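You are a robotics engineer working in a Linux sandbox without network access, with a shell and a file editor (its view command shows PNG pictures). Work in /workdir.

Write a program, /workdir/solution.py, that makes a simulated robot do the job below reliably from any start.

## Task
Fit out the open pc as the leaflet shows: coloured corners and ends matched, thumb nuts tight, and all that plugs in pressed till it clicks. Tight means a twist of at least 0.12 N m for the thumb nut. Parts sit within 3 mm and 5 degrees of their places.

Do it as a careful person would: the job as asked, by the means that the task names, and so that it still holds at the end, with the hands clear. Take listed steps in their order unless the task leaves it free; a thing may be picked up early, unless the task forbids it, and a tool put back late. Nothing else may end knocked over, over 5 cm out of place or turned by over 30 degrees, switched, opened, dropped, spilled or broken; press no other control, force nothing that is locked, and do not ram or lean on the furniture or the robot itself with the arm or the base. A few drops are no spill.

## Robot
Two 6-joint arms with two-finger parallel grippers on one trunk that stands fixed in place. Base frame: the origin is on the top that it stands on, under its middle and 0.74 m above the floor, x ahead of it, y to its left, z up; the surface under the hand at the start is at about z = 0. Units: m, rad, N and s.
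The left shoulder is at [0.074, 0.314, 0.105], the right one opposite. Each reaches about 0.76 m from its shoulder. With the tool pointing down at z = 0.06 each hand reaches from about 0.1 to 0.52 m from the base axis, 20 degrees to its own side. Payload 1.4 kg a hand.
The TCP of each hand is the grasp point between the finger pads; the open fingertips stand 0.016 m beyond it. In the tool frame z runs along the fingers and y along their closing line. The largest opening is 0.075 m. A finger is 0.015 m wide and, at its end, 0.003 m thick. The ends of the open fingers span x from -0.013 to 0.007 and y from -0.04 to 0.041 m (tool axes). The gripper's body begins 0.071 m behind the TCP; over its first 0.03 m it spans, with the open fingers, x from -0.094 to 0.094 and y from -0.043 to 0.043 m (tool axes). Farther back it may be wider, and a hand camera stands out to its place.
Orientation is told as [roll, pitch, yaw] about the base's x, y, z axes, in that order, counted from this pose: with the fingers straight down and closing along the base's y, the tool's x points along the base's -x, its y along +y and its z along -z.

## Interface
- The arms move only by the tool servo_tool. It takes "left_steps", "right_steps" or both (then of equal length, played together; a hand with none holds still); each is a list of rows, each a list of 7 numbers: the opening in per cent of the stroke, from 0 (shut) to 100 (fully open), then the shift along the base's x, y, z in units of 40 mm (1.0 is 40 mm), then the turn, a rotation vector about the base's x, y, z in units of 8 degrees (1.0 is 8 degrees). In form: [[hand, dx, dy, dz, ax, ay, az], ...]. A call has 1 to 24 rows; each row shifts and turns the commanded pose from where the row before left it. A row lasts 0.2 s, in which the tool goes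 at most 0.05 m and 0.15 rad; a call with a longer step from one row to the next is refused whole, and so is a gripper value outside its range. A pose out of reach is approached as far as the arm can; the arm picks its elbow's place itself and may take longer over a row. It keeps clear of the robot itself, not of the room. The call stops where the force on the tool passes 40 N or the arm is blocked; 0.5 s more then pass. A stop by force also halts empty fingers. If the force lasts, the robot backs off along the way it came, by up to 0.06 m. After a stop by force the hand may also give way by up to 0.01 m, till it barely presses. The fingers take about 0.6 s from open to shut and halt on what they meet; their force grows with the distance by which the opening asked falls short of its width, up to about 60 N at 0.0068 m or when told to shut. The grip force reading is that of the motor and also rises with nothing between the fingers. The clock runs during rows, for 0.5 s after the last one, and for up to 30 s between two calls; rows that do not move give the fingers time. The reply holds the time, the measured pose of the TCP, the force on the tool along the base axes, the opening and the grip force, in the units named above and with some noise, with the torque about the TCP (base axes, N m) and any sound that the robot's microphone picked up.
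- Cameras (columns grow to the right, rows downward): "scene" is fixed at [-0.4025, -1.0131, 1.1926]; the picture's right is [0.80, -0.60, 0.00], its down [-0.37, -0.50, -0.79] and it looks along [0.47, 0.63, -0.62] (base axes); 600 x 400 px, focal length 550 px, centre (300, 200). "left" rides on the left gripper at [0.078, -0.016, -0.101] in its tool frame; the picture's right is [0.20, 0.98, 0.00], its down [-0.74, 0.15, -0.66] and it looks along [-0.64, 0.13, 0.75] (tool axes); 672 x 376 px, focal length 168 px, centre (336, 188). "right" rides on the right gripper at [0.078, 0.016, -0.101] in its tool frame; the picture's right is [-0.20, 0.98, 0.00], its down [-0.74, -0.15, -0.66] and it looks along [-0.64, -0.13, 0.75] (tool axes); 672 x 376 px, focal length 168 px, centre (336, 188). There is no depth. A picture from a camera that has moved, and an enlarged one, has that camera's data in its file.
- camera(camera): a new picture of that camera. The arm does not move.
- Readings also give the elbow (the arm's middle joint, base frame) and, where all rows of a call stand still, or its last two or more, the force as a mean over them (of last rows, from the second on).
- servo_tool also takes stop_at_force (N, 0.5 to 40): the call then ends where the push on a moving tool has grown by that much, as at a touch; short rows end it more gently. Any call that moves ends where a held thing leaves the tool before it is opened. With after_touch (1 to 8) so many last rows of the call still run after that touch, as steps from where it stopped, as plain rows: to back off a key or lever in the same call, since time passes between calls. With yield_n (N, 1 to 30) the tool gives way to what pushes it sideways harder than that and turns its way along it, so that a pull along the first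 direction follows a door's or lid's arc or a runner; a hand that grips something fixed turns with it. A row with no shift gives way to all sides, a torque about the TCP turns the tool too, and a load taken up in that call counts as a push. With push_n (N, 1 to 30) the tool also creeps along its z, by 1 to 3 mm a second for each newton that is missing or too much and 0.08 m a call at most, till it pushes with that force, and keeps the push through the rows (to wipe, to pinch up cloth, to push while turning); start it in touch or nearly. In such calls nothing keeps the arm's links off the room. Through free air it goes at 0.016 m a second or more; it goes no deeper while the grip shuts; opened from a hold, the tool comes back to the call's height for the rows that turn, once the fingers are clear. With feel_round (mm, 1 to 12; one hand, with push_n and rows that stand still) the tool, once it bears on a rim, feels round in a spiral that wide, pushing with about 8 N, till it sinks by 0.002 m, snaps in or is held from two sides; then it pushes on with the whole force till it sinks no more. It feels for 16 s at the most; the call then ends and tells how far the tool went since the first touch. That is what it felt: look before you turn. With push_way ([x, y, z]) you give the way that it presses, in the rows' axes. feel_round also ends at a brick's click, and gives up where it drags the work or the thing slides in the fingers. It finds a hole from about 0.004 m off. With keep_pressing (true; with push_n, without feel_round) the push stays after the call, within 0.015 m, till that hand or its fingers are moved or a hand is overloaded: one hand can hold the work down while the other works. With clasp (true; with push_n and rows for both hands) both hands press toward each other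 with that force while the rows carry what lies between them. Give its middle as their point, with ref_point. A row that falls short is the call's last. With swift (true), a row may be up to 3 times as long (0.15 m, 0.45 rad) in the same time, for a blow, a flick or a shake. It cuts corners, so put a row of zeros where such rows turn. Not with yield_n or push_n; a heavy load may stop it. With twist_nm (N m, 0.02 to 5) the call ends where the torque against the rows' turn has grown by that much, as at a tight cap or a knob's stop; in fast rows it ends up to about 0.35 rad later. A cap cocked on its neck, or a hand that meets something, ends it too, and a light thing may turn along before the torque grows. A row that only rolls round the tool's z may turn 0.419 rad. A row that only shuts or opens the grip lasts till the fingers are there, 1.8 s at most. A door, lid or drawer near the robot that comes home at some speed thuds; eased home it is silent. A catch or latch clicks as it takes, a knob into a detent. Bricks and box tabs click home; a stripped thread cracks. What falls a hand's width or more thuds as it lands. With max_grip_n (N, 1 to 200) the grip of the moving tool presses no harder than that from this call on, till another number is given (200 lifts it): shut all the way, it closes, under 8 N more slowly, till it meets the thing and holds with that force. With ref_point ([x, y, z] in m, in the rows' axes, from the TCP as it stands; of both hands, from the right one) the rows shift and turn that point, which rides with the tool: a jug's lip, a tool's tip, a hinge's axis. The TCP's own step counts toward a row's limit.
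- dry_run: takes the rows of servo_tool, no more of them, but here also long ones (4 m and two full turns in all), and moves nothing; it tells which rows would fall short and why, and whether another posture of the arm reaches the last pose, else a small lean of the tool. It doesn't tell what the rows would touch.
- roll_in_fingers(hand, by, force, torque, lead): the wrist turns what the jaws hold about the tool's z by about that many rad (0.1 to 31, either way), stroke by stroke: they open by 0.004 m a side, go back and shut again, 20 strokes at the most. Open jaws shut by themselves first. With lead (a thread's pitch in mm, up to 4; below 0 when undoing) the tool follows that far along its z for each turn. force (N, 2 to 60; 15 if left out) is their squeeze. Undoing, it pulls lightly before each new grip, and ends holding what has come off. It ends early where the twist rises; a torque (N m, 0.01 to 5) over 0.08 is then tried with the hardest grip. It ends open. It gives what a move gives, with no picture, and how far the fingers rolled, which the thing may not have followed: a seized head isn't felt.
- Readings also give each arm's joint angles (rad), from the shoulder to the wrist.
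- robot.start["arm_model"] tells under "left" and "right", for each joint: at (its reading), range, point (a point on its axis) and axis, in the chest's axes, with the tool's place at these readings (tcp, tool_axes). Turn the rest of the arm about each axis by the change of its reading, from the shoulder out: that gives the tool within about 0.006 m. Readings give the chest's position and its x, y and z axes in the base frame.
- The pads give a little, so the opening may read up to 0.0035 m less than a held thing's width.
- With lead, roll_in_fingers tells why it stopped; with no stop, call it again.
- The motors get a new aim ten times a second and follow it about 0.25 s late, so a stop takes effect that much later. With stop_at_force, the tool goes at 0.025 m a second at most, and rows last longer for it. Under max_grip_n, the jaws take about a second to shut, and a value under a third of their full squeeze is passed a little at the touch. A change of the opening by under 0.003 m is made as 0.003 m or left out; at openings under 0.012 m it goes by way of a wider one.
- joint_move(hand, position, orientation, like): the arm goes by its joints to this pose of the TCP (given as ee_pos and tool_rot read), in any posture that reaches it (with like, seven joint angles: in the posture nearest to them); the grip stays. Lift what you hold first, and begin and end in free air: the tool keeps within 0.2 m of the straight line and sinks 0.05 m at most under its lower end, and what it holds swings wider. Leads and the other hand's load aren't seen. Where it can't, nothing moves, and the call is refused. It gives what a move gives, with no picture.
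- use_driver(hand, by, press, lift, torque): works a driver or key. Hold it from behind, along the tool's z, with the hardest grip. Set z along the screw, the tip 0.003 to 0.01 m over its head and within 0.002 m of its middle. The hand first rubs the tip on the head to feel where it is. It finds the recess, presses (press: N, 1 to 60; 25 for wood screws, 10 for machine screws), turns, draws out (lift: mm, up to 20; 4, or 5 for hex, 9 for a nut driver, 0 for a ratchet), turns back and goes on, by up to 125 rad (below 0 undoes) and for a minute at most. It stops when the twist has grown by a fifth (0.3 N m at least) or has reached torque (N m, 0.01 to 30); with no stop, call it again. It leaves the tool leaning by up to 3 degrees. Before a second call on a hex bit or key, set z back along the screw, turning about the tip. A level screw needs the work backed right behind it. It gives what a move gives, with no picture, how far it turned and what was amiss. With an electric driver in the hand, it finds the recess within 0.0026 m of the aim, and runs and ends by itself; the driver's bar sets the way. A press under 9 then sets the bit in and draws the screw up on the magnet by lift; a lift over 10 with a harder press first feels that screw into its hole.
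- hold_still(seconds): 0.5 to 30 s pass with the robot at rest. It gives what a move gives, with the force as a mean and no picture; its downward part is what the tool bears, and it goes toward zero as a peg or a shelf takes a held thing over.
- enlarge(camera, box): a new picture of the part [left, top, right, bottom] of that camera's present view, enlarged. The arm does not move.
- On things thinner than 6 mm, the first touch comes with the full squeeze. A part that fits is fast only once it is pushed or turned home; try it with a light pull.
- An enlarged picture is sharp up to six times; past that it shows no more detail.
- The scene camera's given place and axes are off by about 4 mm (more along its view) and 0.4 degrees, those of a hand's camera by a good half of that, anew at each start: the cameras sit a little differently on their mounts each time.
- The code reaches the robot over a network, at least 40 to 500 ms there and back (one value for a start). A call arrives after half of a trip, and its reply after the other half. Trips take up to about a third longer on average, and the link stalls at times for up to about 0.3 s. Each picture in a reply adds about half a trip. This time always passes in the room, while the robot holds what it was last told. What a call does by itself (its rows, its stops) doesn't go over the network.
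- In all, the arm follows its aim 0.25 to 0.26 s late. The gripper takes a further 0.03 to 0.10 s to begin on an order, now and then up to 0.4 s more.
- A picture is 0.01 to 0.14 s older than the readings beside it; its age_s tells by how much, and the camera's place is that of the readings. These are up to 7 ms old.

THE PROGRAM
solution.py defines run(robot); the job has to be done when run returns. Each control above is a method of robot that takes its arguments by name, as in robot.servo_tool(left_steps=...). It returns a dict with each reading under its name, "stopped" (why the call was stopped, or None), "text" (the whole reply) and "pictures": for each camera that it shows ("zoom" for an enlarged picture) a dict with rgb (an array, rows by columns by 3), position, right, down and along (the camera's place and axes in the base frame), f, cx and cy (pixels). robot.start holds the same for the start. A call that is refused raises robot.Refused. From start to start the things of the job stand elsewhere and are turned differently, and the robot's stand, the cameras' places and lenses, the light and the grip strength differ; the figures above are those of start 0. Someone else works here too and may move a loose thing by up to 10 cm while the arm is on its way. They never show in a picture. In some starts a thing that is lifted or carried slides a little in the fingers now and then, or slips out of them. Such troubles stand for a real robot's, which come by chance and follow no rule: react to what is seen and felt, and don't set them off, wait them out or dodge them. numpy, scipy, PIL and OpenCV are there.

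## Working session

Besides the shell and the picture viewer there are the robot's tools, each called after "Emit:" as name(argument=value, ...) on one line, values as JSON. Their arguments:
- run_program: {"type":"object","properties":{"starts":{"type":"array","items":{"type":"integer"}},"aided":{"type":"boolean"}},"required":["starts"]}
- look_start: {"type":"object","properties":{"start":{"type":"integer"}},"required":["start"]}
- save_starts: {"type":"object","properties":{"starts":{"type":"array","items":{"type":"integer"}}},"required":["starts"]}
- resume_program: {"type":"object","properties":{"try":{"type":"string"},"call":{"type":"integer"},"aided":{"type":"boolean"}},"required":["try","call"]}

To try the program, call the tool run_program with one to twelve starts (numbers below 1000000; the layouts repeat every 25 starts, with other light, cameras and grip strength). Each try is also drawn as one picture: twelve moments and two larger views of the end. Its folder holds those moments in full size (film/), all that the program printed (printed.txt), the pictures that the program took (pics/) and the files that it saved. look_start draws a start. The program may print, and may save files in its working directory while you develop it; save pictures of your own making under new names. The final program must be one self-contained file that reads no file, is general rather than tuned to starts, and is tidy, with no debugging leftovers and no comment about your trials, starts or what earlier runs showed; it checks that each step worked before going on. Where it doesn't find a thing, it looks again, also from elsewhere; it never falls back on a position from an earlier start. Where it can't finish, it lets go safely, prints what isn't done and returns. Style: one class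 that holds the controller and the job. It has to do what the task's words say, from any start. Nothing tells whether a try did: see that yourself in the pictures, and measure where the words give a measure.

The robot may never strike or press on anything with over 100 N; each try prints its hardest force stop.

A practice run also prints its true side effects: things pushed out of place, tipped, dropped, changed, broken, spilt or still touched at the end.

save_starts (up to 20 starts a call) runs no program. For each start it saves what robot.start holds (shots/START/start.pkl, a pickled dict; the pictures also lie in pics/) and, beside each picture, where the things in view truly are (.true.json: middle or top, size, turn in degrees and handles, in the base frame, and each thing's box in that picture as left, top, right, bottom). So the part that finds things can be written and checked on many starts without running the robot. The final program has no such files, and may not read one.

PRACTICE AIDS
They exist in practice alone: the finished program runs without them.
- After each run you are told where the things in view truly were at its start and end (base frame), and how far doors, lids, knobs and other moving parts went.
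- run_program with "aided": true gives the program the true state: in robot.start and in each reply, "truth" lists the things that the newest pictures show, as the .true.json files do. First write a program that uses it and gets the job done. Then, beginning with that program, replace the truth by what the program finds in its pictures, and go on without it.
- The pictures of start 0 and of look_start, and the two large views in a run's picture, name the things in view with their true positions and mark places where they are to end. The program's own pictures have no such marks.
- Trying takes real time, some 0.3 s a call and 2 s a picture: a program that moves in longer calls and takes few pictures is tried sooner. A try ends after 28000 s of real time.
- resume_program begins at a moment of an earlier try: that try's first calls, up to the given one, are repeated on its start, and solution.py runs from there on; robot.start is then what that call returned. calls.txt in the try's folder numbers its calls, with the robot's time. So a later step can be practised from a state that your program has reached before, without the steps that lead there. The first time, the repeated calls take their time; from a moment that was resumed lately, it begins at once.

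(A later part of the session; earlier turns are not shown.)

```bash
cd /workdir; cat src/d_vision2.py; cat dev/all.py dev/lg.sh dev/sec.sh
```

```text
# ---------------------------------------------------------------- finding shapes

PROBES = 40
SEARCH_ORDER = ["red", "blue", "green", "metal", "slate", "black", "yellow"]
DIRECTIONS = np.array([(math.sqrt(1 - z * z) * math.cos(2.4 * k), math.sqrt(1 - z * z) * math.sin(2.4 * k), z)
                       for k, z in enumerate(np.linspace(-0.99, 0.99, 80))])


def pixel_grid(size, step):
    return np.stack(np.meshgrid(*[np.arange(step / 2, n, step) for n in size]), -1)


def template(shape, direction):
    """What a shape shows from one side: points on its faces, just outside it, and on and along its edges."""
    if direction not in shape.templates:
        extent = length(shape.high - shape.low)
        distance = max(0.3, 1.5 * extent)
        camera = pose(axes_from(-DIRECTIONS[direction], [1, 2, 3]), shape.middle + distance * DIRECTIONS[direction])
        view = Record(f=260 * distance / extent, centre=np.full(2, 150.0), size=np.full(2, 300))
        scene = [(shape, inverse(camera))]
        pixels = pixel_grid(view.size, 5).reshape(-1, 2)
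        hit = cast(view, scene, pixels)
        painted = np.nonzero(hit.paint)[0]
        painted = painted[np.argsort(hit.paint[painted], kind="stable")]
        weights = np.cumsum(np.bincount(hit.paint)[hit.paint[painted]] ** -0.55)
        faces = painted[np.searchsorted(weights, (np.arange(PROBES) + 0.5) / PROBES * weights[-1])]
        marks = outline(view, scene, 400, 3.0)
        pick = lambda among: among[np.linspace(0, len(among) - 1, PROBES).astype(int)]
        beyond = cast(view, scene, np.concatenate([marks.pixels + k * marks.across for k in (-3, 3)])).thing < 0
        rim = pick(np.nonzero(beyond)[0])
        rim, outward = rim % len(marks.edge), np.where(rim < len(marks.edge), -1, 1)[:, None]
        edges = np.r_[rim[::2], pick(np.arange(len(marks.edge)))[::2]]
        along = unit(np.diff(shape.ends[marks.edge[edges]], axis=1)[:, 0])
        shape.templates[direction] = (
            np.r_[apply(camera, rays(view, pixels[faces]) * hit.depth[faces, None]),
                  marks.local[rim] + (3 * MM + 0.02 * extent) * outward * marks.across[rim] @ camera[:3, :2].T,
                  marks.local[edges], marks.local[edges] + MM * along].astype(np.float32),
            np.r_[hit.paint[faces], marks.paints[rim].max(1)])
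    return shape.templates[direction]


def sketch(view, step=2):
    """A coarse version of a view: its tones, the run of its edges, and the depth of what is known in it."""
    tone = tones(cv2.GaussianBlur(view.rgb, (0, 0), 0.4 * step).astype(np.float32), view.white)
    dx, dy = (cv2.Sobel(tone, -1, *order, scale=step / 16) for order in ((1, 0), (0, 1)))
    xx, yy, xy = (dx * dx).sum(2), (dy * dy).sum(2), (dx * dy).sum(2)
    field = np.dstack([yy - xx, -2 * xy, xx + yy]) / (xx + yy + 0.04 ** 2)[..., None]
    size = view.size // step
    tone, field = (cv2.resize(image, tuple(size), interpolation=cv2.INTER_AREA) for image in (tone, field))
    spread = cv2.GaussianBlur(field, (0, 0), 1.6)
    layers = np.dstack([tone, spread[..., :2] / (spread[..., 2:] + 0.12), np.full(size[::-1], 9, np.float32)])
    plain = (likeness(tone, PAINT_NAMES.index("table")) > 0.5) & (field[..., 2] < 0.25)
    return Record(pose=view.pose, f=view.f / step, centre=view.centre / step, size=size, plain=plain,
                  odd=~plain, layers=layers.astype(np.float16))


def cover(view, scene):
    """Enters known things into a sketch's depth, and strikes the pixels that have their colours off the odd ones."""
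    pixels = pixel_grid(view.size, 2)
    hit = cast(view, [(shape, inverse(view.pose) @ frame) for shape, frame in scene], pixels.reshape(-1, 2))
    depth = np.minimum(hit.depth, 9).reshape(pixels.shape[:2]).astype(np.float32)
    depth = cv2.resize(depth, tuple(view.size), interpolation=cv2.INTER_NEAREST)
    paints = cv2.resize(np.uint8(hit.paint.reshape(pixels.shape[:2])), tuple(view.size), interpolation=cv2.INTER_NEAREST)
    front = cv2.dilate(np.uint8(depth < view.layers[..., 5]), np.ones((5, 5))) > 0
    for paint in np.unique(hit.paint[hit.thing >= 0]):
        near = view.odd & front & (cv2.dilate(np.uint8((paints == paint) & (depth < 9)), np.ones((5, 5))) > 0)
        view.odd[near] = likeness(view.layers[near].astype(np.float32), paint) < 0.45
    view.layers[..., 5] = np.minimum(view.layers[..., 5], depth)


def read_layers(view, local):
    """A sketch's layers behind points in the camera's axes, their pixels, and whether they show."""
    pixels = local[..., :2] / np.maximum(local[..., 2:], np.float32(1e-3)) * np.float32(view.f) + np.float32(view.centre)
    column, row = (np.clip(pixels[..., k], 0, view.size[k] - 1).astype(np.int32) for k in (0, 1))
    values = view.layers.reshape(-1, 6).take(row * view.size[0] + column, 0).astype(np.float32)
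    inside = (np.abs(pixels[..., 0] - column) < 1) & (np.abs(pixels[..., 1] - row) < 1)
    return values, pixels, inside & (local[..., 2] < values[..., 5] + 0.008) & (local[..., 2] > 0.02)


def resemblance(views, shape, frames, most=4):
    """How well the shape at each of these poses matches the best placed sketches, from 0 to 1."""
    middles = apply(frames, shape.middle)
    corners = apply(frames, shape.middle + 0.3 * (shape.high - shape.low) * [[1, 1, 1], [1, -1, 1], [-1, 1, 1], [-1, -1, 1]])
    worth = np.zeros((len(views), len(frames)))
    for k, view in enumerate(views):
        local = apply(inverse(view.pose), corners)
        steep = unit(view.pose[:3, 3] - middles)[:, Z]
        worth[k] = read_layers(view, local)[2].mean(1) * np.minimum(view.f / np.abs(local[:, 0, Z]) / 600, 1) * (0.4 + steep)
    worth *= worth >= np.sort(worth, 0)[-min(most, len(views))]
    total, weight = np.zeros(len(frames)), np.full(len(frames), 0.15)
    for view, own in zip(views, worth):
        chosen = np.nonzero(own > 0.1)[0]
        if len(chosen) == 0:
            continue
        seen = (inverse(view.pose) @ frames[chosen]).astype(np.float32)
        sides, index = np.unique(((inverse(seen)[:, :3, 3] - shape.middle) @ DIRECTIONS.T).argmax(1), return_inverse=True)
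        points, paints = (np.array(column)[index] for column in zip(*[template(shape, side) for side in sides]))
        values, pixels, shows = read_layers(view, apply(seen, points))
        face, rim, edge, ahead = (slice(k * PROBES, (k + 1) * PROBES) for k in range(4))
        like = likeness(values[:, :2 * PROBES], paints)
        dx, dy = np.moveaxis(pixels[:, ahead] - pixels[:, edge], -1, 0)
        run = (values[:, edge, 3] * (dx * dx - dy * dy) + values[:, edge, 4] * 2 * dx * dy) / (dx * dx + dy * dy + 1e-9)
        spill = like[:, rim] * (1 - likeness(np.zeros(3), paints[:, rim]))
        colour, spill, run = ((value * shows[:, part]).sum(1) / (shows[:, part].sum(1) + 2)
                              for value, part in ((like[:, face], face), (spill, rim), (run, edge)))
        share = own[chosen] * shows.mean(1)
        total[chosen] += share * colour ** 1.5 * (1 - 0.7 * spill) * (0.2 + np.maximum(run, -0.1))
        weight[chosen] += share
    return total / weight


def hints(views, paint, allowed, random, count):
    """Rays through pixels of this paint that nothing known explains and that end at allowed places."""
    eyes, ways = [], []
    for view in views:
        rows, columns = np.nonzero(view.odd)
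        like = likeness(view.layers[rows, columns].astype(np.float32), paint) > 0.6
        rows, columns = rows[like], columns[like]
        pixels = np.c_[columns, rows][random.permutation(len(rows))[:3000]] + 0.5
        pixels = pixels[allowed(on_level(view, pixels, 0.02))]
        ways.append(rays(view, pixels) @ view.pose[:3, :3].T)
        eyes.append(np.tile(view.pose[:3, 3], (len(pixels), 1)))
    eyes, ways = np.concatenate(eyes), np.concatenate(ways)
    chosen = random.integers(len(eyes), size=count) if len(eyes) else []
    return eyes[chosen], ways[chosen]


def thin_out(frames, costs, points, count, apart):
    """Indices of the cheapest poses, no two of which put these points in nearly the same places."""
    left, kept = cheapest(costs)[:1500], []
    ends = apply(frames, points)
    while len(left) and len(kept) < count:
        kept.append(left[0])
        left = left[length(ends[left] - ends[left[0]]).max(1) > apart]
    return np.array(kept, int)


def search(views, kind, allowed, random, tries=6000):
    """Poses at which the sketches may show this kind of thing, with their scores, the best first."""
    shape, frames = kind.shape, []
    for paint in kind.marks:
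        eyes, ways = hints(views, PAINT_NAMES.index(paint), allowed, random, tries * max(kind.leans, 1) // len(kind.marks))
        own = skin([s for s in shape.solids if PAINT_NAMES[s.paint] == paint], 4 * MM)
        turn = spin(Z, random.uniform(-math.pi, math.pi, len(eyes))) @ random.choice(kind.rests, len(eyes))
        lean = random.normal(size=(len(eyes), 3)) * random.choice([(0,), (0.12,), (0.05, 0.15, 0.45)][kind.leans], (len(eyes), 1))
        turn = exp_rot(lean) @ turn if len(eyes) else turn
        floor = (shape.bulk[0].points @ turn[:, Z].T).min(0) - random.choice(kind.heights, len(eyes)) * MM
        marks = np.einsum("nij,nj->ni", turn, random.choice(own, len(eyes)))
        ends = eyes + ways * ((marks[:, Z] - floor - eyes[:, Z]) / np.minimum(ways[:, Z], -1e-3))[:, None]
        frames.append(pose(turn, ends - marks))
    frames = np.concatenate(frames)
    frames = frames[allowed(apply(frames, shape.middle))]
    if len(frames) == 0:
        return frames, np.zeros(0)
    scores = resemblance(views, shape, frames, 3)
    size = length(shape.high - shape.low)
    for keep, brood, sway in ((150, 8, 1), (80, 12, 0.8), (50, 16, 0.6), (30, 20, 0.45), (20, 24, 0.3), (16, 24, 0.2)):
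        best = thin_out(frames, -scores, [shape.low, shape.high], keep, 0.008 + 0.2 * size * sway)
        parents = np.repeat(frames[best], brood, 0)
        steps = random.normal(size=(len(parents), 6)) * sway * (random.random((len(parents), 6)) < 0.6)
        turn = exp_rot(steps[:, :3] * [0.15 * kind.leans, 0.15 * kind.leans, 0.2]) @ parents[:, :3, :3]
        middles = apply(parents, shape.middle) + steps[:, 3:] * (0.003 + 0.04 * size) * [1, 1, 0.5]
        young = pose(turn, middles - turn @ shape.middle)
        young[:, Z, 3] -= apply(young, shape.bulk[0].points)[..., Z].min(1) - np.clip(
            apply(young, shape.bulk[0].points)[..., Z].min(1), -2 * MM, (max(kind.heights) + 2) * MM)
        frames = np.r_[frames[best], young[allowed(middles)]]
        scores = resemblance(views, shape, frames)
    best = thin_out(frames, -scores, [shape.low, shape.high], 30, 0.008)
    return frames[best], scores[best]


def about(frame, spread):
    """The covariance of a step in a frame's own axes, from that of a step of its parent."""
    back = frame[:3, :3].T
    carry = np.block([[back, np.zeros((3, 3))], [-back @ np.cross(np.eye(3), frame[:3, 3]), back]])
    return carry @ spread @ carry.T


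def resting(frame, point, degrees, millimetres):
    """The covariance of a step in a frame's own axes, from spreads in the room's axes at a point of it."""
    return about(pose(frame[:3, :3], -frame[:3, :3] @ point), doubt(degrees, millimetres))


def turned(frame, point, angle):
    """The frame turned about the upright line through one of its points."""
    pivot = pose(position=apply(frame, point))
    return pivot @ pose(spin(Z, angle)) @ inverse(pivot) @ frame


def mistakable(kind, frame):
    """The poses for which this one is easily taken: the same thing turned round, or after a fall turned over."""
    shape = kind.shape
    if kind.leans > 1 and not kind.round:
        sides = [np.delete(shape.high - shape.low, axis) for axis in (X, Y, Z)]
        turns = [spin(axis, k * math.pi / 2) for axis in (X, Y, Z) for k in (1, 2, 3)
                 if k == 2 or sides[axis].max() < 1.4 * sides[axis].min()]
        return [frame @ pose(turn, shape.middle - turn @ shape.middle) for turn in turns]
    marked = np.concatenate([s.points for s in shape.solids if PAINT_NAMES[s.paint] == kind.marks[0]])
    pivots = [shape.middle] + [(marked.min(0) + marked.max(0)) / 2] * int(shape.high[X] > 0.06)
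    return [turned(frame, pivot, k * math.pi / 2) for pivot in pivots for k in kind.doubles]


def weigh(views, kind, guess, others, millimetres=4):
    """Fits a thing to each of the views that show it best; gives the mean pose and how well it fits."""
    shape = kind.shape
    middle = apply(guess, shape.middle)
    points = apply(guess, shape.skin[::len(shape.skin) // 24 + 1])
    worth = [read_layers(view.sketch, apply(inverse(view.pose), points))[2].mean() ** 2
             * min(1.5, view.f / length(middle - view.pose[:3, 3]) / 1000) for view in views]
    lean = 4 if kind.leans else 0.7
    spread = resting(guess, shape.middle, [lean, lean, 4], [millimetres, millimetres, 2.5])
    floor = resting(guess, shape.middle, 0.5, 2.0 if len(views) > 1 else 0.05)
    total, pull, found, weight = np.linalg.inv(spread) / 9, np.zeros(6), 0, 0.2
    for k in np.argsort(worth)[::-1][:3]:
        if worth[k] > 0.15:
            result = fit([views[k]], shape, guess, spread, others, 3, 200)
            weights = root(result.information, floor)
            information = weights.T @ weights * result.found
            total, pull = total + information, pull + information @ gap(guess, result.pose)
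            found, weight = found + worth[k] * result.found, weight + worth[k]
    frame = nudged(guess, np.linalg.solve(total, pull))
    look = resemblance([view.sketch for view in views], shape, frame[None])[0]
    return Record(pose=frame, found=found / weight, look=look, merit=found / weight * math.sqrt(max(look, 0)))


def plausible(shape, frame, things):
    """Whether a shape rests on the table or on one of the things, and lies inside none of them."""
    points = apply(frame, shape.middle + 0.6 * (shape.skin - shape.middle))
    corners = apply(frame, shape.skin)
    rests = corners[:, Z].min() < 5 * MM
    for thing in things:
        if length(apply(thing.pose, thing.shape.middle) - points[0]) < 0.3:
            back = inverse(thing.pose)
            margin = 2 * MM if thing.kind and len(thing.kind.seats) else -MM
            if (room_beside(thing.shape.solids, apply(back, points)) < margin).mean() > 0.25:
                return False
            rests |= room_beside(thing.shape.bulk, apply(back, corners)).min() < 6 * MM
    return bool(rests)


def detect(views, kind, allowed, things, random, likely=(), doubted=()):
    """The likeliest thing of this kind that the views show and that is none of the known things, or None.

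    What shows in the likely poses counts for more, and what shows at the doubted places for less."""
    scene, sightings = [(thing.shape, thing.pose) for thing in things], []
    marked = [(apply(frame, kind.shape.middle), 1.6) for frame in likely] + [(place, 0.8) for place in doubted]

    def consider(frames, count):
        for frame in itertools.islice((f for f in frames if plausible(kind.shape, f, things)), count):
            seen = weigh(views, kind, frame, scene)
            seen.pose = bedded(kind, seen.pose)
            middle = apply(seen.pose, kind.shape.middle)
            seen.merit *= math.prod(worth for place, worth in marked if length(middle - place) < 0.015)
            sightings.extend([seen] * plausible(kind.shape, seen.pose, things))
        sightings.sort(key=lambda seen: -seen.merit)

    for k in range(3):
        tried = np.array([apply(seen.pose, kind.shape.middle) for seen in sightings] + [9 * UP])
        fresh = lambda points: allowed(points) & (length(points[:, None] - tried).min(1) > 0.04)
        consider(search([view.sketch for view in views], kind, fresh, random)[0], 5)
        consider(likely, 0 if k else len(likely))
        if sightings and sightings[0].merit > 0.33:
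            break
    if sightings:
        consider(mistakable(kind, sightings[0].pose), 12)
    return sightings[0] if sightings and sightings[0].merit > 0.1 else None


def clutter(views, places):
    """How high things stand at these places that are neither the bare table nor known."""
    heights, standing = np.zeros(len(places)), np.arange(len(places))
    masks = [(cv2.erode(np.uint8(view.layers[..., 5] > 1), np.ones((5, 5))) > 0,
              cv2.erode(np.uint8(view.plain), np.ones((2, 2))) == 0) for view in views]
    for height in (0.005, 0.025, 0.045, 0.065, 0.085):
        seen, taken = np.zeros((2, len(standing)))
        for view, (unknown, marked) in zip(views, masks):
            local = apply(inverse(view.pose), places[standing] + height * UP)
            _, pixels, shows = read_layers(view, local)
            column, row = np.clip(pixels, 0, view.size - 1).astype(int).T
            weight = shows * unknown[row, column] * np.minimum(1, 0.3 / np.maximum(local[:, Z], 0.01)) ** 2
            seen, taken = seen + weight, taken + weight * marked[row, column]
        standing = standing[taken > 0.8 * seen + 0.2]
        heights[standing] = height + 0.01
    return heights


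def hunt(sketches, shape, guess, spread, random):
    """The poses, as far from a guess as spread allows, at which the sketches best show a shape."""
    scale = np.linalg.cholesky(spread).T
    steps = random.normal(size=(1500, 6)) * 1.2
    for keep, sway in ((60, 0.45), (40, 0.3), (20, 0.2), (10, 0.12), (3, 0)):
        frames = nudged(guess, steps @ scale)
        scores = resemblance(sketches, shape, frames) * np.exp(-0.008 * (steps ** 2).sum(1))
        kept = thin_out(frames, -scores, [shape.low, shape.high], keep, 0.03 * length(shape.high - shape.low))
        steps = np.r_[steps[kept], np.repeat(steps[kept], 14, 0) + random.normal(size=(14 * len(kept), 6)) * sway]
    return frames[kept]


def home_in(views, shape, guess, spread, others, random, enough=0.45, wider=1, clearly=1.1):
    """Fits a shape to the views; where its edges are not found at once, searches for a clearly better pose."""
    fits = [fit(views, shape, guess, spread, others, 5)]
    if fits[0].found >= enough:
        return fits[0]
    coarse, spread = [sketch(view, 4) for view in views], spread * wider ** 2
    for view, own in zip(views, coarse):
        cover(own, view.own + others)
    fits += [fit(views, shape, frame, spread / 9, others, 5) for frame in hunt(coarse, shape, guess, spread, random)]
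    looks = resemblance(coarse, shape, np.array([seen.pose for seen in fits]))
    merits = np.sqrt(np.maximum(looks, 0) + 0.02) * [seen.found for seen in fits]
    merits[0] *= clearly
    return fits[merits.argmax()]


def move_view(view, shift):
    view.pose, view.tool = shift @ view.pose, shift @ view.tool
    view.own = [(view.own[0][0], view.tool)] + view.own[1:]


def register(view, shape, frame, point, others, random):
    """Moves a view's camera so that a known shape shows in it at its pose, most truly near a point."""
    spread = resting(frame, apply(inverse(frame), point), [0.4, 0.4, 0.8], [3, 3, 2])
    seen = home_in([view], shape, frame, spread, others, random, 0.3, 1.5)
    shift = frame @ inverse(seen.pose)
    trace('   register', view.arm.name, 'found %.2f' % seen.found, log_rot(shift[:3, :3]) / DEG, (apply(shift, point) - point) / MM, level=1.5)  #dbg
    move_view(view, shift)
    return seen.found


def bedded(kind, frame, slant=2 * DEG):
    """The pose with its tilt, up to slant, and its height put right, where such a thing would rest near there."""
    if kind.round:
        frame, slant = frame @ pose(spin(Z, math.atan2(-frame[Z, Y], -frame[Z, X]))), max(slant, 12 * DEG)
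    ups, middle = kind.rests[:, Z], apply(frame, kind.shape.middle)
    up = frame[:3, :3] @ ups[(ups @ frame[Z, :3]).argmax()]
    if not kind.leans or up[Z] > math.cos(slant):
        turn = exp_rot(unit(np.cross(up, UP)) * math.acos(min(up[Z], 1))) @ frame[:3, :3]
        frame = pose(turn, middle - turn @ kind.shape.middle)
    lowest = apply(frame, kind.shape.bulk[0].points)[:, Z].min()
    rise = min(np.r_[0, kind.heights] * MM - lowest, key=abs)
    return shifted(frame, rise * UP) if lowest < 0 or abs(rise) < 4 * MM else frame


def aligned(kind, frame, like):
    """Of the poses in which a thing looks the same, the one nearest to like."""
    same = frame @ (kind.turns if len(kind.turns) <= 4 else pose(spin(Z, np.arange(360) * DEG)))
    return same[np.einsum("nij,ij->n", same[:, :3, :3], like[:3, :3]).argmax()]
import glob,sys,pickle,json,os,time
exec(compile(''.join(open(f).read() for f in sorted(glob.glob(os.environ.get('SRC','/workdir/src')+'/*.py')))+open('/workdir/exp/dev.py').read(),'/tmp/all.py','exec'))
open('/tmp/all.py','w').write(''.join(open(f).read() for f in sorted(glob.glob(os.environ.get('SRC','/workdir/src')+'/*.py')))+open('/workdir/exp/dev.py').read())
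class Dummy: start=None; Refused=Exception
def load(pattern): return restore(Dummy(),sorted(glob.glob('/workdir/runs/'+pattern))[-1])
def draw(view,scene,most=3000,im=None,gamma=0.7,spacing=3,col=(255,0,255)):
    im=(255*(view.rgb/255.)**gamma).astype(np.uint8) if im is None else im
    for p in outline(view,[(s,inverse(view.pose)@f) for s,f in scene],most,spacing).pixels: im[int(p[1]),int(p[0])]=col
    return im
def grid(ims,cols=3,name='/tmp/b.png',sc=1):
    ims=list(ims)
    while len(ims)%cols: ims.append(0*ims[0])
    im=np.vstack([np.hstack(ims[i:i+cols]) for i in range(0,len(ims),cols)])
    cv2.imwrite(name,(im if sc==1 else cv2.resize(im,None,fx=sc,fy=sc,interpolation=cv2.INTER_AREA))[...,::-1])
def truth(start):
    T=[]
    for f in glob.glob(f'/workdir/shots/{start%25}/pics/*.true.json'):
        T+=[t for t in json.load(open(f))['things'] if not any(u['name']==t['name'] and u['centre']==t['centre'] for u in T)]
    return T
def check(a,start):
    T=truth(start); out=[]; P=[t for t in a.things if t.kind and t.pose is not None]
    A=[];B=[]
    for t in P:
        c=[u['centre'] for u in T if u['name'].endswith(t.kind.name)]; m=apply(t.pose,t.shape.middle)
        if c and length(np.array(c)-m).min()<.05: A.append(m); B.append(c[length(np.array(c)-m).argmin()])
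    A=np.array(A);B=np.array(B); s=least_squares(lambda x:(apply(pose(spin(Z,x[0]),[x[1],x[2],0]),A)-B).ravel(),[0,0,0],loss='soft_l1',f_scale=.003).x; W=pose(spin(Z,s[0]),[s[1],s[2],0])
    for t in a.things:
        if not t.kind: out.append('leaf%s'%np.round((inverse(a.pc.pose)@t.pose)[:2,3]*1e3)); continue
        if t.pose is None: out.append(t.kind.name[:4]+' NONE'); continue
        c=[u['centre'] for u in T if u['name'].endswith(t.kind.name)]; m=apply(W@t.pose,t.shape.middle); e=length(np.array(c)-m).min()*1e3 if c else 999
        if 'holder' in t.kind.name: out.append('%s %d'%(t.kind.name[:4],math.atan2(t.pose[1,0],t.pose[0,0])/DEG)); continue
        if e>7 or t.seen.merit<.15: out.append('%s %.2f %s'%(t.kind.name[:4],t.seen.merit,'%.0f'%e if e<30 else np.round(m*1e3)))
    print(start,' | '.join(out))
def shots(run,lo=0,hi=1e9,name=None):
    f=open(sorted(glob.glob('/workdir/runs/'+run))[-1]+'/views.pk','rb')
    while True:
        try: d=pickle.load(f)
        except EOFError: return
        if d['n']>hi: return
        if d['n']>=lo and (name is None or d['name']==name): yield d
_ST={}
def unshot(run,d):
    """views, shape name, frame and others of a kept shot"""
    if run not in _ST: _ST[run]=load(run+'/state_*stock.pkl')
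    a=CUR[0]=_ST[run]
    for arm,s in zip(a.arms,d['arms']): arm.__dict__.update(s)
    S={'pc':a.pc.shape,'leaflet':leaflet_shape(),**{k.name:k.shape for k in a.kinds+_HK}}
    V=[]
    for v in d['views']:
        v=Record(**v); v.arm=a.arms[v.arm=='right']; v.rgb=cv2.imdecode(v.rgb,1); v.own=a.robot_scene(v.arm,v.tool); V.append(v)
    if len(V)>1: V[1].own[1]=(V[1].own[1][0],V[0].tool)
    return V,[(S[n],f) for n,f in d['others'] if n in S]
_HK=holder_kinds()
#!/bin/sh
# summary of troubles in runs
for d in /workdir/runs/$1*; do echo "--- $(basename $d)"; grep -E "^==|Trying|FAILED|HEARD|While|Error" $d/log.txt | sed 's/Trying again: //; s/^== /\n/' | cut -c1-${2:-90} | uniq -c | awk '{c=$1; $1=""; printf "%s%s", $0, (c>1? " x" c ";":";")} END{print ""}' | sed 's/; *;/\n/g' | grep ";.*[a-z]" ; done
#!/bin/sh
awk -v a="== $2" '/^==/{p=index($0,a)==1} p' /workdir/runs/$1/log.txt
```

```bash
cd /workdir; sh dev/lg.sh 042 70 | cut -c1-900
```

```text
--- 042_start20
; 0.0 processor
 1.0 large heat sink; the large heat sink slipped out of the fingers.
 2.0 thumb nut; the right arm was held up (right hand out of reach, approached as far
 2.3 thumb nut; the right arm was held up (stopped in row 4 (right hand): the force on
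 6.0 memory module; there is no clear way for the right arm. x6
 8.0 graphics card; there is no clear way for the left arm.
 10.0 power supply; the seat of the power supply could not be made out. x2;
--- 042_start21
; 0.0 processor
 4.0 small heat sink; the small heat sink was missed by the fingers.
--- 042_start22
; 0.0 processor
 2.2 thumb nut; the thumb nut does not sit well.; the thumb nut is not where it was.
 2.3 thumb nut; the right arm was held up (stopped in row 6 (right hand): the force on; While clearing the hands, the right arm was held up (stopped in row 4; [752] HEARD thud; the thumb nut slipped out of the fingers.
 9.1 disk drive; row 16 steps farther than a row can; nothing moved.
 10.0 power supply; the left arm was held up (left hand out of reach, approached as far as;
--- 042_start23
; 0.0 processor
 2.0 thumb nut; there is no clear way for the right arm.; the thumb nut could not be got at.; While clearing the hands, the right arm was held up (right hand out of
 2.1 thumb nut; the right arm was held up (right hand out of reach, approached as far; there is no clear way for the left arm.; the right arm was held up (right hand out of reach, approached as far; While clearing the hands, the right arm was held up (right hand out of; the thumb nut is not to be seen in its seat.; the thumb nut is not where it was. x3; the thumb nut does not sit well.; FAILED thumb nut Budget('calls')
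 2.3 thumb nut; the thumb nut is not where it was. x4; FAILED thumb nut Budget('calls')
 8.0 graphics card; the graphics card could not be got at.; there is no clear way for the right arm.
--- 042_start24
; 0.0 processor
 2.2 thumb nut; the thumb nut does not sit well.; the thumb nut is not where it was.
 6.0 memory module; there is no clear way for the right arm. x4; the right hand could not get at the memory module.
 6.1 memory module; there is no clear way for the right arm. x2
 8.0 graphics card; the graphics card slipped out of the fingers.; there is no clear way for the right arm. x12; FAILED graphics card Trouble(Trouble('there is no clear way for the ri
--- 042_start27
; 0.0 processor
 2.0 thumb nut; the thumb nut is not to be seen in its seat.; the left arm was held up (left hand out of reach, approached as far as
 2.1 thumb nut; the thumb nut is not where it was.; the thumb nut is not to be seen in its seat.; the thumb nut is not where it was.; the left arm was held up (left hand out of reach, approached as far as; FAILED thumb nut Budget('calls')
 2.3 thumb nut; the right arm was held up (stopped in row 4 (right hand): the force on; [1145] HEARD thud, thud; While clearing the hands, the right arm was held up (stopped in row 4; the right arm was held up (stopped in row 10 (right hand): the force o; While clearing the hands, the right arm was held up (stopped in row 8; the thumb nut slipped out of the fingers.; the thumb nut lies where no grip was found for it.; the thumb nut was missed by the fingers.; the thumb nut lies where no grip was found for it.; the left arm was held up (left hand out of reach, approached as far as x2; FAILED thumb nut Budget('calls')
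 8.0 graphics card; the graphics card slipped out of the fingers.; the graphics card is not where it was.; the graphics card could not be got at.; the graphics card is not where it was.; there is no clear way for the right arm. x4; FAILED graphics card Budget('calls');
--- 042_start30
; 0.0 processor
 2.0 thumb nut; the right arm was held up (right hand out of reach, approached as far; the thumb nut does not sit well.
 2.1 thumb nut; the thumb nut is not to be seen in its seat.; the thumb nut was missed by the fingers.; the thumb nut lies where no grip was found for it.
 2.2 thumb nut; the thumb nut is not where it was. x2; the thumb nut lies where no grip was found for it. x2; FAILED thumb nut Budget('calls')
 2.3 thumb nut; the thumb nut was missed by the fingers.; the thumb nut is not where it was.; there is no clear way for the right arm. x4; the thumb nut is not where it was. x3; FAILED thumb nut Budget('calls')
--- 042_start32
; 0.0 processor
 3.0 red cooler fan; there is no clear way for the right arm. x2
 10.0 power supply; the power supply is not where it was.;
--- 042_start35
; 0.0 processor
 6.0 memory module; there is no clear way for the right arm.
 7.0 network card; the network card is not where it was.
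 10.0 power supply; the seat of the power supply could not be made out. x2;
--- 042_start36
; 0.0 processor
 2.1 thumb nut; the thumb nut is not where it was.; the thumb nut is not to be seen in its seat.; the thumb nut is not where it was. x2; FAILED thumb nut Budget('calls')
 2.3 thumb nut; the thumb nut lies where no grip was found for it.; the thumb nut is not where it was. x2; the thumb nut lies where no grip was found for it.; the thumb nut is not where it was.; FAILED thumb nut Budget('calls')
 6.0 memory module; the left arm was held up (left hand out of reach, approached as far as; there is no clear way for the left arm.; FAILED memory module Budget('calls')
 9.0 disk drive; there is no clear way for the right arm. x4
 9.1 disk drive; FAILED disk drive Budget('calls');
--- 042_start43
; 0.0 processor
 2.2 thumb nut; [539] HEARD thud; the thumb nut slipped out of the fingers.
 3.0 red cooler fan; the red cooler fan is not where it was.; the red cooler fan does not go home.; FAILED red cooler fan Budget('calls')
 4.0 small heat sink; the small heat sink slipped out of the fingers.; the small heat sink does not go home.; FAILED small heat sink Budget('calls')
 7.0 network card; the network card does not go home.
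 8.0 graphics card; FAILED graphics card Budget('calls');
--- 042_start44
; 0.0 processor
 7.0 network card; the network card slipped out of the fingers.
```

```bash
cd /workdir; sed -n 100,232p src/c_models.py
```

```text
def small_sink_shape():
    solids = box("blue", (-15, 15), (-15, 15), (0, 3))
    for k in range(7):
        solids += box("blue", (-15, 15), span(-13.8 + 4.6 * k, 1.2), (3, 20))
    return body(solids)


def memory_shape():
    return body(box("red", (-66, 44.2), (-3.3, 3.3), (6.1, 35.5)) + box("white", (44.2, 66), (-3.5, 3.5), (6.1, 35.5))
                + box("yellow", (-65.7, 65.7), (-0.8, 0.8), (0, 6.1)))


def graphics_shape():
    solids = box("black", (-0.8, 0.8), (-66, 66.5), (6.7, 61)) + box("yellow", (-0.8, 0.8), (-42.7, 42.7), (0, 6.7))
    solids += box("purple", (-13.4, -0.8), (-61.3, 48.1), (7.5, 60.2)) + box("metal", (-14.8, 3.3), (66.5, 67.7), (6.7, 64.7))
    solids += rod("black", -11.4, 33.5, [(-13.5, 22.1), (-13.4, 22.1)], 24, X)
    return body(solids + rod("metal", -11.4, 33.5, [(-13.6, 8.2), (-13.5, 8.2)], 16, X))


def network_shape():
    solids = box("green", (-0.8, 0.8), (-34.9, 40.3), (6.7, 52.8)) + box("yellow", (-0.8, 0.8), (-12.3, 12.3), (0, 6.7))
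    solids += box("green", (-9.2, -0.8), (-26.8, 13.7), (8.7, 52.1)) + box("metal", (-14.8, 3.3), (40.3, 41.5), (6.7, 56.7))
    return body(solids + box("metal", (-12.4, -0.8), (18.3, 40.3), (7, 26.4)))


def drive_shape():
    solids = box("metal", (-49.9, 49.9), (-4.7, 4.7), (4.8, 70.6)) + box("black", (3, 43), (-2.8, 2.8), (0, 4.8))
    return body(solids + box("black", (-49.9, 26.1), (-4.7, 4.7), (70.6, 74.1))
                + box("yellow", (26.1, 49.9), (-4.7, 4.7), (70.6, 74.1)))


def supply_shape():
    solids = box("slate", (-42.5, 42.5), (-25, 25), (0, 55)) + box("white", (-34, 34), (-25.1, 25.1), (18, 40))
    for k in range(-5, 6):
        solids += box("black", span(6.7 * k, 1.5), (-17, 17), (55, 55.1))
    return body(solids)


def site(x, y, z, axis, width, depth, cost=0):
    """A place to grip: its middle, the axis along which the jaws close, its width, and how far the tips go past it.

    A cost marks one that is only for want of a better."""
    return Record(point=np.array([x, y, z]) * MM, axis=axis, width=width * MM, depth=depth * MM, cost=cost)


def kind(name, shape, marks, seats=(), sites=(), entry=0, symmetry=1, doubles=(), heights=(0, 8), rests=(0,),
         stands=False, base=None, force=6, clicks=False, proud=0):
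    """A kind of thing.

    marks are the paints by which it is spotted, doubles the quarter turns after which it looks much
    the same, heights those of what it may rest on and rests its leans about y there. It enters its
    seats in the PC, or on another part as its base, over entry mm, in any of symmetry turns, and is
    pressed with up to force N; a nut then stands proud mm over its seat. One that stands can be set down."""
    turns = pose(spin(Z, np.arange(symmetry) * 2 * math.pi / symmetry))
    return Record(name=name, shape=shape, marks=marks, seats=np.array(seats) * MM, entry=entry * MM, turns=turns,
                  skin=skin(shape.solids, 5 * MM), grips=grips_of(shape, sites, turns), doubles=doubles, heights=heights,
                  rests=spin(Y, np.array(rests) * DEG), leans=int(any(rests)), stands=stands, base=base,
                  force=force, clicks=clicks, proud=proud * MM, slant=(12 if proud else 4) * DEG, round=symmetry > 4)


def tumbled(kind):
    """The same kind of thing after a fall: it may lie on any side, and in the PC as well."""
    sides = np.r_[kind.rests, spin(Y, np.array([0, 90, -90, 180]) * DEG), spin(X, np.array([90, -90]) * DEG)]
    return kind if kind.leans > 1 else Record(**{**vars(kind), "rests": sides, "leans": 2, "heights": (0, 0, 8, 12, 20, 30)})


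@functools.lru_cache(1)
def part_kinds():
    """The parts in the leaflet's order."""
    return [
        kind("processor", processor_shape(), ["yellow"], [(*SOCKET, 19)],
             [site(0, 0, 0.8, axis, 37.6, depth) for axis in (X, Y) for depth in (2.5, 4.5)]
             + [site(x, y, 2.4, Z, 4.7, 4, 2) for x, y in ((11, 0), (-11, 0), (0, 11), (0, -11))],
             entry=3, doubles=(1, 2, 3), heights=(20,), stands=True),
        kind("large heat sink", large_sink_shape(), ["metal"], [(*SOCKET, 24)],
             [site(0, 0, 18, axis, 56, 7) for axis in (X, Y)] + [site(0, 0, 1.3, axis, 34, 0.5, 6) for axis in (X, Y)]
             + [site(x, y, 4.2, Z, 3, 5, 4) for x, y in ((38, 0), (0, 38))]
             + [site(0, 16, 20, X, 56, 7, 1), site(16, 0, 20, Y, 56, 7, 1)],
             entry=14, symmetry=2, doubles=(1,), heights=(0,), stands=True),
        kind("thumb nut", nut_shape(), ["yellow"], [(*stud, 29.8) for stud in STUDS],
             [site(0, 0, 32, Y, 16.6, 4.5), site(0, 0, 8, Y, 10.8, 3.5), site(0, 0, 14, Y, 10.8, 3.5)],
             entry=10.5, symmetry=8, doubles=(2,), heights=(0, 0, 8), rests=(83.6,), force=2, proud=4.2),
        kind("red cooler fan", cooler_fan_shape(), ["red"], [(*SOCKET, 51.6)],
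             [site(0, 0, 8, Y, 56, 4), site(-19, 0, 8, Y, 56, 4, 1), site(19, 0, 8, Y, 56, 4, 1), site(21, 21, 7.5, Z, 15, 6, 2)],
             entry=7, symmetry=4, stands=True, base="large heat sink", force=FIRM, clicks=True),
        kind("small heat sink", small_sink_shape(), ["blue"], [(-78.2, -33.9, 13)],
             [site(0, 0, 13, axis, 30, 5) for axis in (X, Y)] + [site(x, 0, 15, Y, 30, 4, 1) for x in (-9, 9)]
             + [site(0, y, 15, X, 30, 4, 1) for y in (-9, 9)] + [site(0, 0, 10, Z, 20, 4, 2)],
             entry=5.2, symmetry=2, doubles=(1,), stands=True, force=FIRM, clicks=True),
        kind("case fan", case_fan_shape(), ["black"], [(50.1, 122.8, 12)],
             [site(0, 0, 44, X, 56, 8)] + [site(x, 0, 47, Y, 15, 9) for x in (0, 20)] + [site(20, 0, 14, Y, 15, 6)]
             + [site(0, 0, z, X, 56, 4, 0.5) for z in (10, 28, 46)] + [site(x, 0, 28, Z, 56, 4, 0.5) for x in (0, 18)],
             entry=16, symmetry=2, heights=(8,), force=12),
        kind("memory module", memory_shape(), ["red"], [(22.05, y, 13.5) for y in (-20.5, -46.4)],
             [site(x, 0, 26, Y, 6.6, 8) for x in (0, -20, 20, -48, 48)]
             + [site(x, 0, 17.75, Z, 35.5, 3, 1) for x in (0, -30, 30, -55, 55)],
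             entry=6.5, doubles=(2,), heights=(11,), force=FIRM, clicks=True),
        kind("network card", network_shape(), ["green"], [(-75.35, 94.8, 13.5)],
             [site(-4.15, y, 39, X, 9.9, 8) for y in (0, -16)] + [site(-4.15, -12, 20, X, 9.9, 6, 1)]
             + [site(-2, 0, 26.25, Z, 52.5, 5), site(-2, 26, 29.55, Z, 45.9, 5), site(-2, -23, 29.55, Z, 45.9, 5)]
             + [site(-9, 40.9, 42, Y, 1.2, 4, 6)],
             entry=6.5, doubles=(1, 2, 3), heights=(0, 10), rests=(0, -90, -90), force=FIRM, clicks=True),
        kind("graphics card", graphics_shape(), ["black", "purple", "yellow"], [(-23.2, 68.7, 13.5)],
             [site(-6.25, y, 46, X, 14.1, 9) for y in (0, -22, 22, -48)] + [site(-6.25, y, 20, X, 14.1, 7, 1) for y in (-40, 30)]
             + [site(-3, y, 30.25, Z, 60.5, 6) for y in (0, -32, 32)]
             + [site(-3, y, 33.55, Z, 53.9, 5) for y in (-54, 54)] + [site(-8, 67.1, z, Y, 1.2, 4, 6) for z in (20, 36, 52)],
             entry=6.5, doubles=(2,), heights=(0, 10), rests=(0, -90, -90), force=FIRM, clicks=True),
        kind("disk drive", drive_shape(), ["yellow"], [(-51.35, y, 6.2) for y in (-82.7, -118.7)],
             [site(x, 0, 58, Y, 9.4, 10) for x in (0, -16, 16, -32, 32)] + [site(x, 0, 24, Y, 9.4, 10) for x in (-30, 0, 30)]
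             + [site(x, 0, 66, Y, 9.4, 6, 1) for x in (-42, 42)] + [site(x, 0, 39.45, Z, 69.3, 3.5, 3) for x in (-12, -36)],
             entry=22, doubles=(2,), heights=(8,), force=FIRM, clicks=True),
        kind("power supply", supply_shape(), ["slate", "black"], [(57.3, -100.65, 6)],
             [site(x, 0, 42, Y, 50, 9) for x in (0, -16, 16)] + [site(x, 0, 46, Y, 50, 8, 1) for x in (-32, 32)]
             + [site(x, 0, 12, Y, 50, 8, 1) for x in (0, -25, 25)] + [site(x, 12, 27.5, Z, 55, 8, 1) for x in (0, -25, 25)],
             entry=14, symmetry=2, heights=(0,), stands=True, force=12),
    ]


def holder_kinds():
    return [kind(name, shape, ["pink"], doubles=(2,), heights=(0,))
            for name, shape in (("slotted holder", rack_shape()), ("pegged holder", mat_shape()))]


def homes_of(holder, part):
    """The poses, in a holder's axes, of the places that it has for such a part."""
    places = {("slotted holder", "memory module"): [(-117.5, 0, 11, -90), (-73.5, 0, 11, -90)],
              ("slotted holder", "disk drive"): [(117, 0, 8, -90), (70.5, 0, 8, -90)],
              ("slotted holder", "network card"): [(-28, 0, 10, 0)],
              ("slotted holder", "graphics card"): [(28, 0, 10, 0)],
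              ("pegged holder", "processor"): [(-55.5, -22, 20, 90)],
              ("pegged holder", "case fan"): [(49.5, -26, 8, 0)]}.get((holder.kind.name, part.kind.name), [])
    return [pose(spin(Z, place[3] * DEG), np.array(place[:3]) * MM) for place in places]
```

```bash
cd /workdir; sh dev/sec.sh 042_start24 8.0 | cut -c1-170 | grep -v register | head -50; ls runs/042_start24/*trouble*
```

```text
== 8.0 graphics card
[1563] plan graphics card holds [24, 0] ends [0.5 inf] cost 1.1 left insert
[1570] inspect graphics card found 0.37 look 0.27 [ 0.3 -0.5  0.3 -0.2 -0.6  3.2] at [360.9 624.1  13.2] rivals 0.24 0.77
[1582] load graphics card views 1 found 0.50 width 14.0 [ 0.4 -0.6 -0.1 -0.4 -0.   0.1]
[1582] plan graphics card holds [1] ends [0.5 inf] cost 0.5 left insert
[1583] STOPPED stopped in row 9 (left hand): the held thing left the tool; the commanded pose is now the measured one
[1584] anchored [-0.  -0.  -0.  -0.1 -0.   0.1] F [-0.4 -0.3 -0.4]
Trying again: the graphics card slipped out of the fingers.
[1587] anchored [0. 0. 0. 0. 0. 0.] F [-0.2  0.  -0.1]
[1590] anchored [-0.  -0.  -0.   0.1  0.  -0.1] F [ 0.2 -0.2 -0.1]
[1603] look_for graphics card 4 [386.  424.5  29.8] up [ 1.  0. -0.] merit 0.34
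[1603] plan graphics card holds [3, 0] ends [0.7 inf] cost 13.0 left hand_over
[1603] shove graphics card cost 14.7 left tip [354.2 429.2  29.5] tilt 8 [ -4.8 -14.2   0. ]
[1609] inspect graphics card found 0.45 look 0.49 [-1.  -0.1  2.4  4.4 -3.3 -0.7] at [386.2 421.1  34. ] rivals 0.09 0.00 0.04
[1609] plan graphics card holds [5, 0] ends [0.8 inf] cost 12.1 left hand_over
[1609] shove graphics card cost inf
[1615] inspect graphics card found 0.45 look 0.39 [ 0.2 -0.1 -1.7 -1.8  1.3  0.4] at [386.1 422.5  35.6] rivals 0.20 0.15 0.04 0.55
[1626] load graphics card views 1 found 0.66 width 53.6 [ 0.   0.9  0.3 -1.4 -0.1 -1.2]
[1626] plan graphics card holds [1] ends [0.7 inf] cost 10.2 left hand_over
[1636] load graphics card views 2 found 0.57 width 53.6 [-0.  -0.9 -0.  -0.2  0.1 -0. ]
Trying again: there is no clear way for the right arm.
[1638] anchored [0. 0. 0. 0. 0. 0.] F [ 0.7 -0.1  0.2]
[1641] anchored [-0.1  0.8 -0.7  4.2 -0.7 -0.4] F [-1.1  0.1 -1.2]
[1641] plan graphics card holds [1] ends [0.8 inf] cost 10.4 left hand_over
[1649] load graphics card views 2 found 0.60 width 53.6 [-0.3  1.   0.1 -0.5 -0.1  1. ]
Trying again: there is no clear way for the right arm.
[1651] anchored [ 0.  -0.   0.   0.1 -0.2 -0.1] F [1.4 0.4 0.9]
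[1654] anchored [-1.5  1.3 -0.6  7.1  6.7 -0.3] F [-2.2  2.8 -1.4]
[1654] plan graphics card holds [1] ends [0.8 inf] cost 10.2 left hand_over
[1663] load graphics card views 2 found 0.41 width 53.6 [ 0.4 -1.1 -0.1  0.1  0.1 -0.3]
Trying again: there is no clear way for the right arm.
[1665] anchored [-0.1 -0.2  0.1 -0.5  0.2  0.1] F [-0.1  0.3  0. ]
[1669] anchored [ 0.4  1.  -1.1  4.9 -3.4 -0.3] F [-2.4  1.3 -2.8]
[1669] plan graphics card holds [1] ends [1.1 inf] cost 10.5 left hand_over
[1677] load graphics card views 2 found 0.47 width 53.6 [-0.   0.2  0.   0.5 -0.  -0.7]
Trying again: there is no clear way for the right arm.
[1679] anchored [ 0.  -0.1 -0.  -0.1 -0.2 -0.1] F [-0.9  0.1  0.1]
[1682] anchored [-0.1  1.  -0.7  5.  -0.7  0.5] F [-3.4  0.8 -3.1]
[1682] plan graphics card holds [1] ends [1.5 inf] cost 10.9 left hand_over
[1690] load graphics card views 2 found 0.59 width 53.6 [-0.1 -0.2 -0.   0.1  0.  -0.2]
Trying again: there is no clear way for the right arm.
[1692] anchored [0. 0. 0. 0. 0. 0.] F [0.6 0.1 1. ]
[1695] anchored [ 1.2  0.9 -0.7  4.1 -7.6  0.1] F [ 0.  -0.2 -0.3]
[1695] plan graphics card holds [1] ends [ 1. inf] cost 10.5 left hand_over
[1703] load graphics card views 2 found 0.54 width 53.6 [ 0.3  3.6 -0.1  0.3  0.  -0.1]
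Trying again: there is no clear way for the right arm.
[1705] anchored [-0.  0.  0. -0.  0.  0.] F [-0.7  0.2 -0.5]
[1708] anchored [-0.   1.6  0.5  8.9  0.9 -0.1] F [ 0.5 -1.8 -0.9]
[1708] plan graphics card holds [1] ends [1.3 inf] cost 10.8 left hand_over
[1718] load graphics card views 2 found 0.53 width 53.6 [-0.1 -0.1  0.  -0.1 -0.1  0.1]
runs/042_start24/state_0586_trouble.pkl
runs/042_start24/state_0603_trouble.pkl
runs/042_start24/state_1186_trouble.pkl
runs/042_start24/state_1198_trouble.pkl
runs/042_start24/state_1210_trouble.pkl
runs/042_start24/state_1222_trouble.pkl
runs/042_start24/state_1246_trouble.pkl
runs/042_start24/state_1366_trouble.pkl
runs/042_start24/state_1378_trouble.pkl
runs/042_start24/state_1584_trouble.pkl
runs/042_start24/state_1636_trouble.pkl
runs/042_start24/state_1649_trouble.pkl
runs/042_start24/state_1663_trouble.pkl
runs/042_start24/state_1677_trouble.pkl
runs/042_start24/state_1690_trouble.pkl
runs/042_start24/state_1703_trouble.pkl
runs/042_start24/state_1718_trouble.pkl
runs/042_start24/state_1732_trouble.pkl
runs/042_start24/state_1746_trouble.pkl
runs/042_start24/state_1759_trouble.pkl
runs/042_start24/state_1790_trouble.pkl
runs/042_start24/state_1803_trouble.pkl
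```

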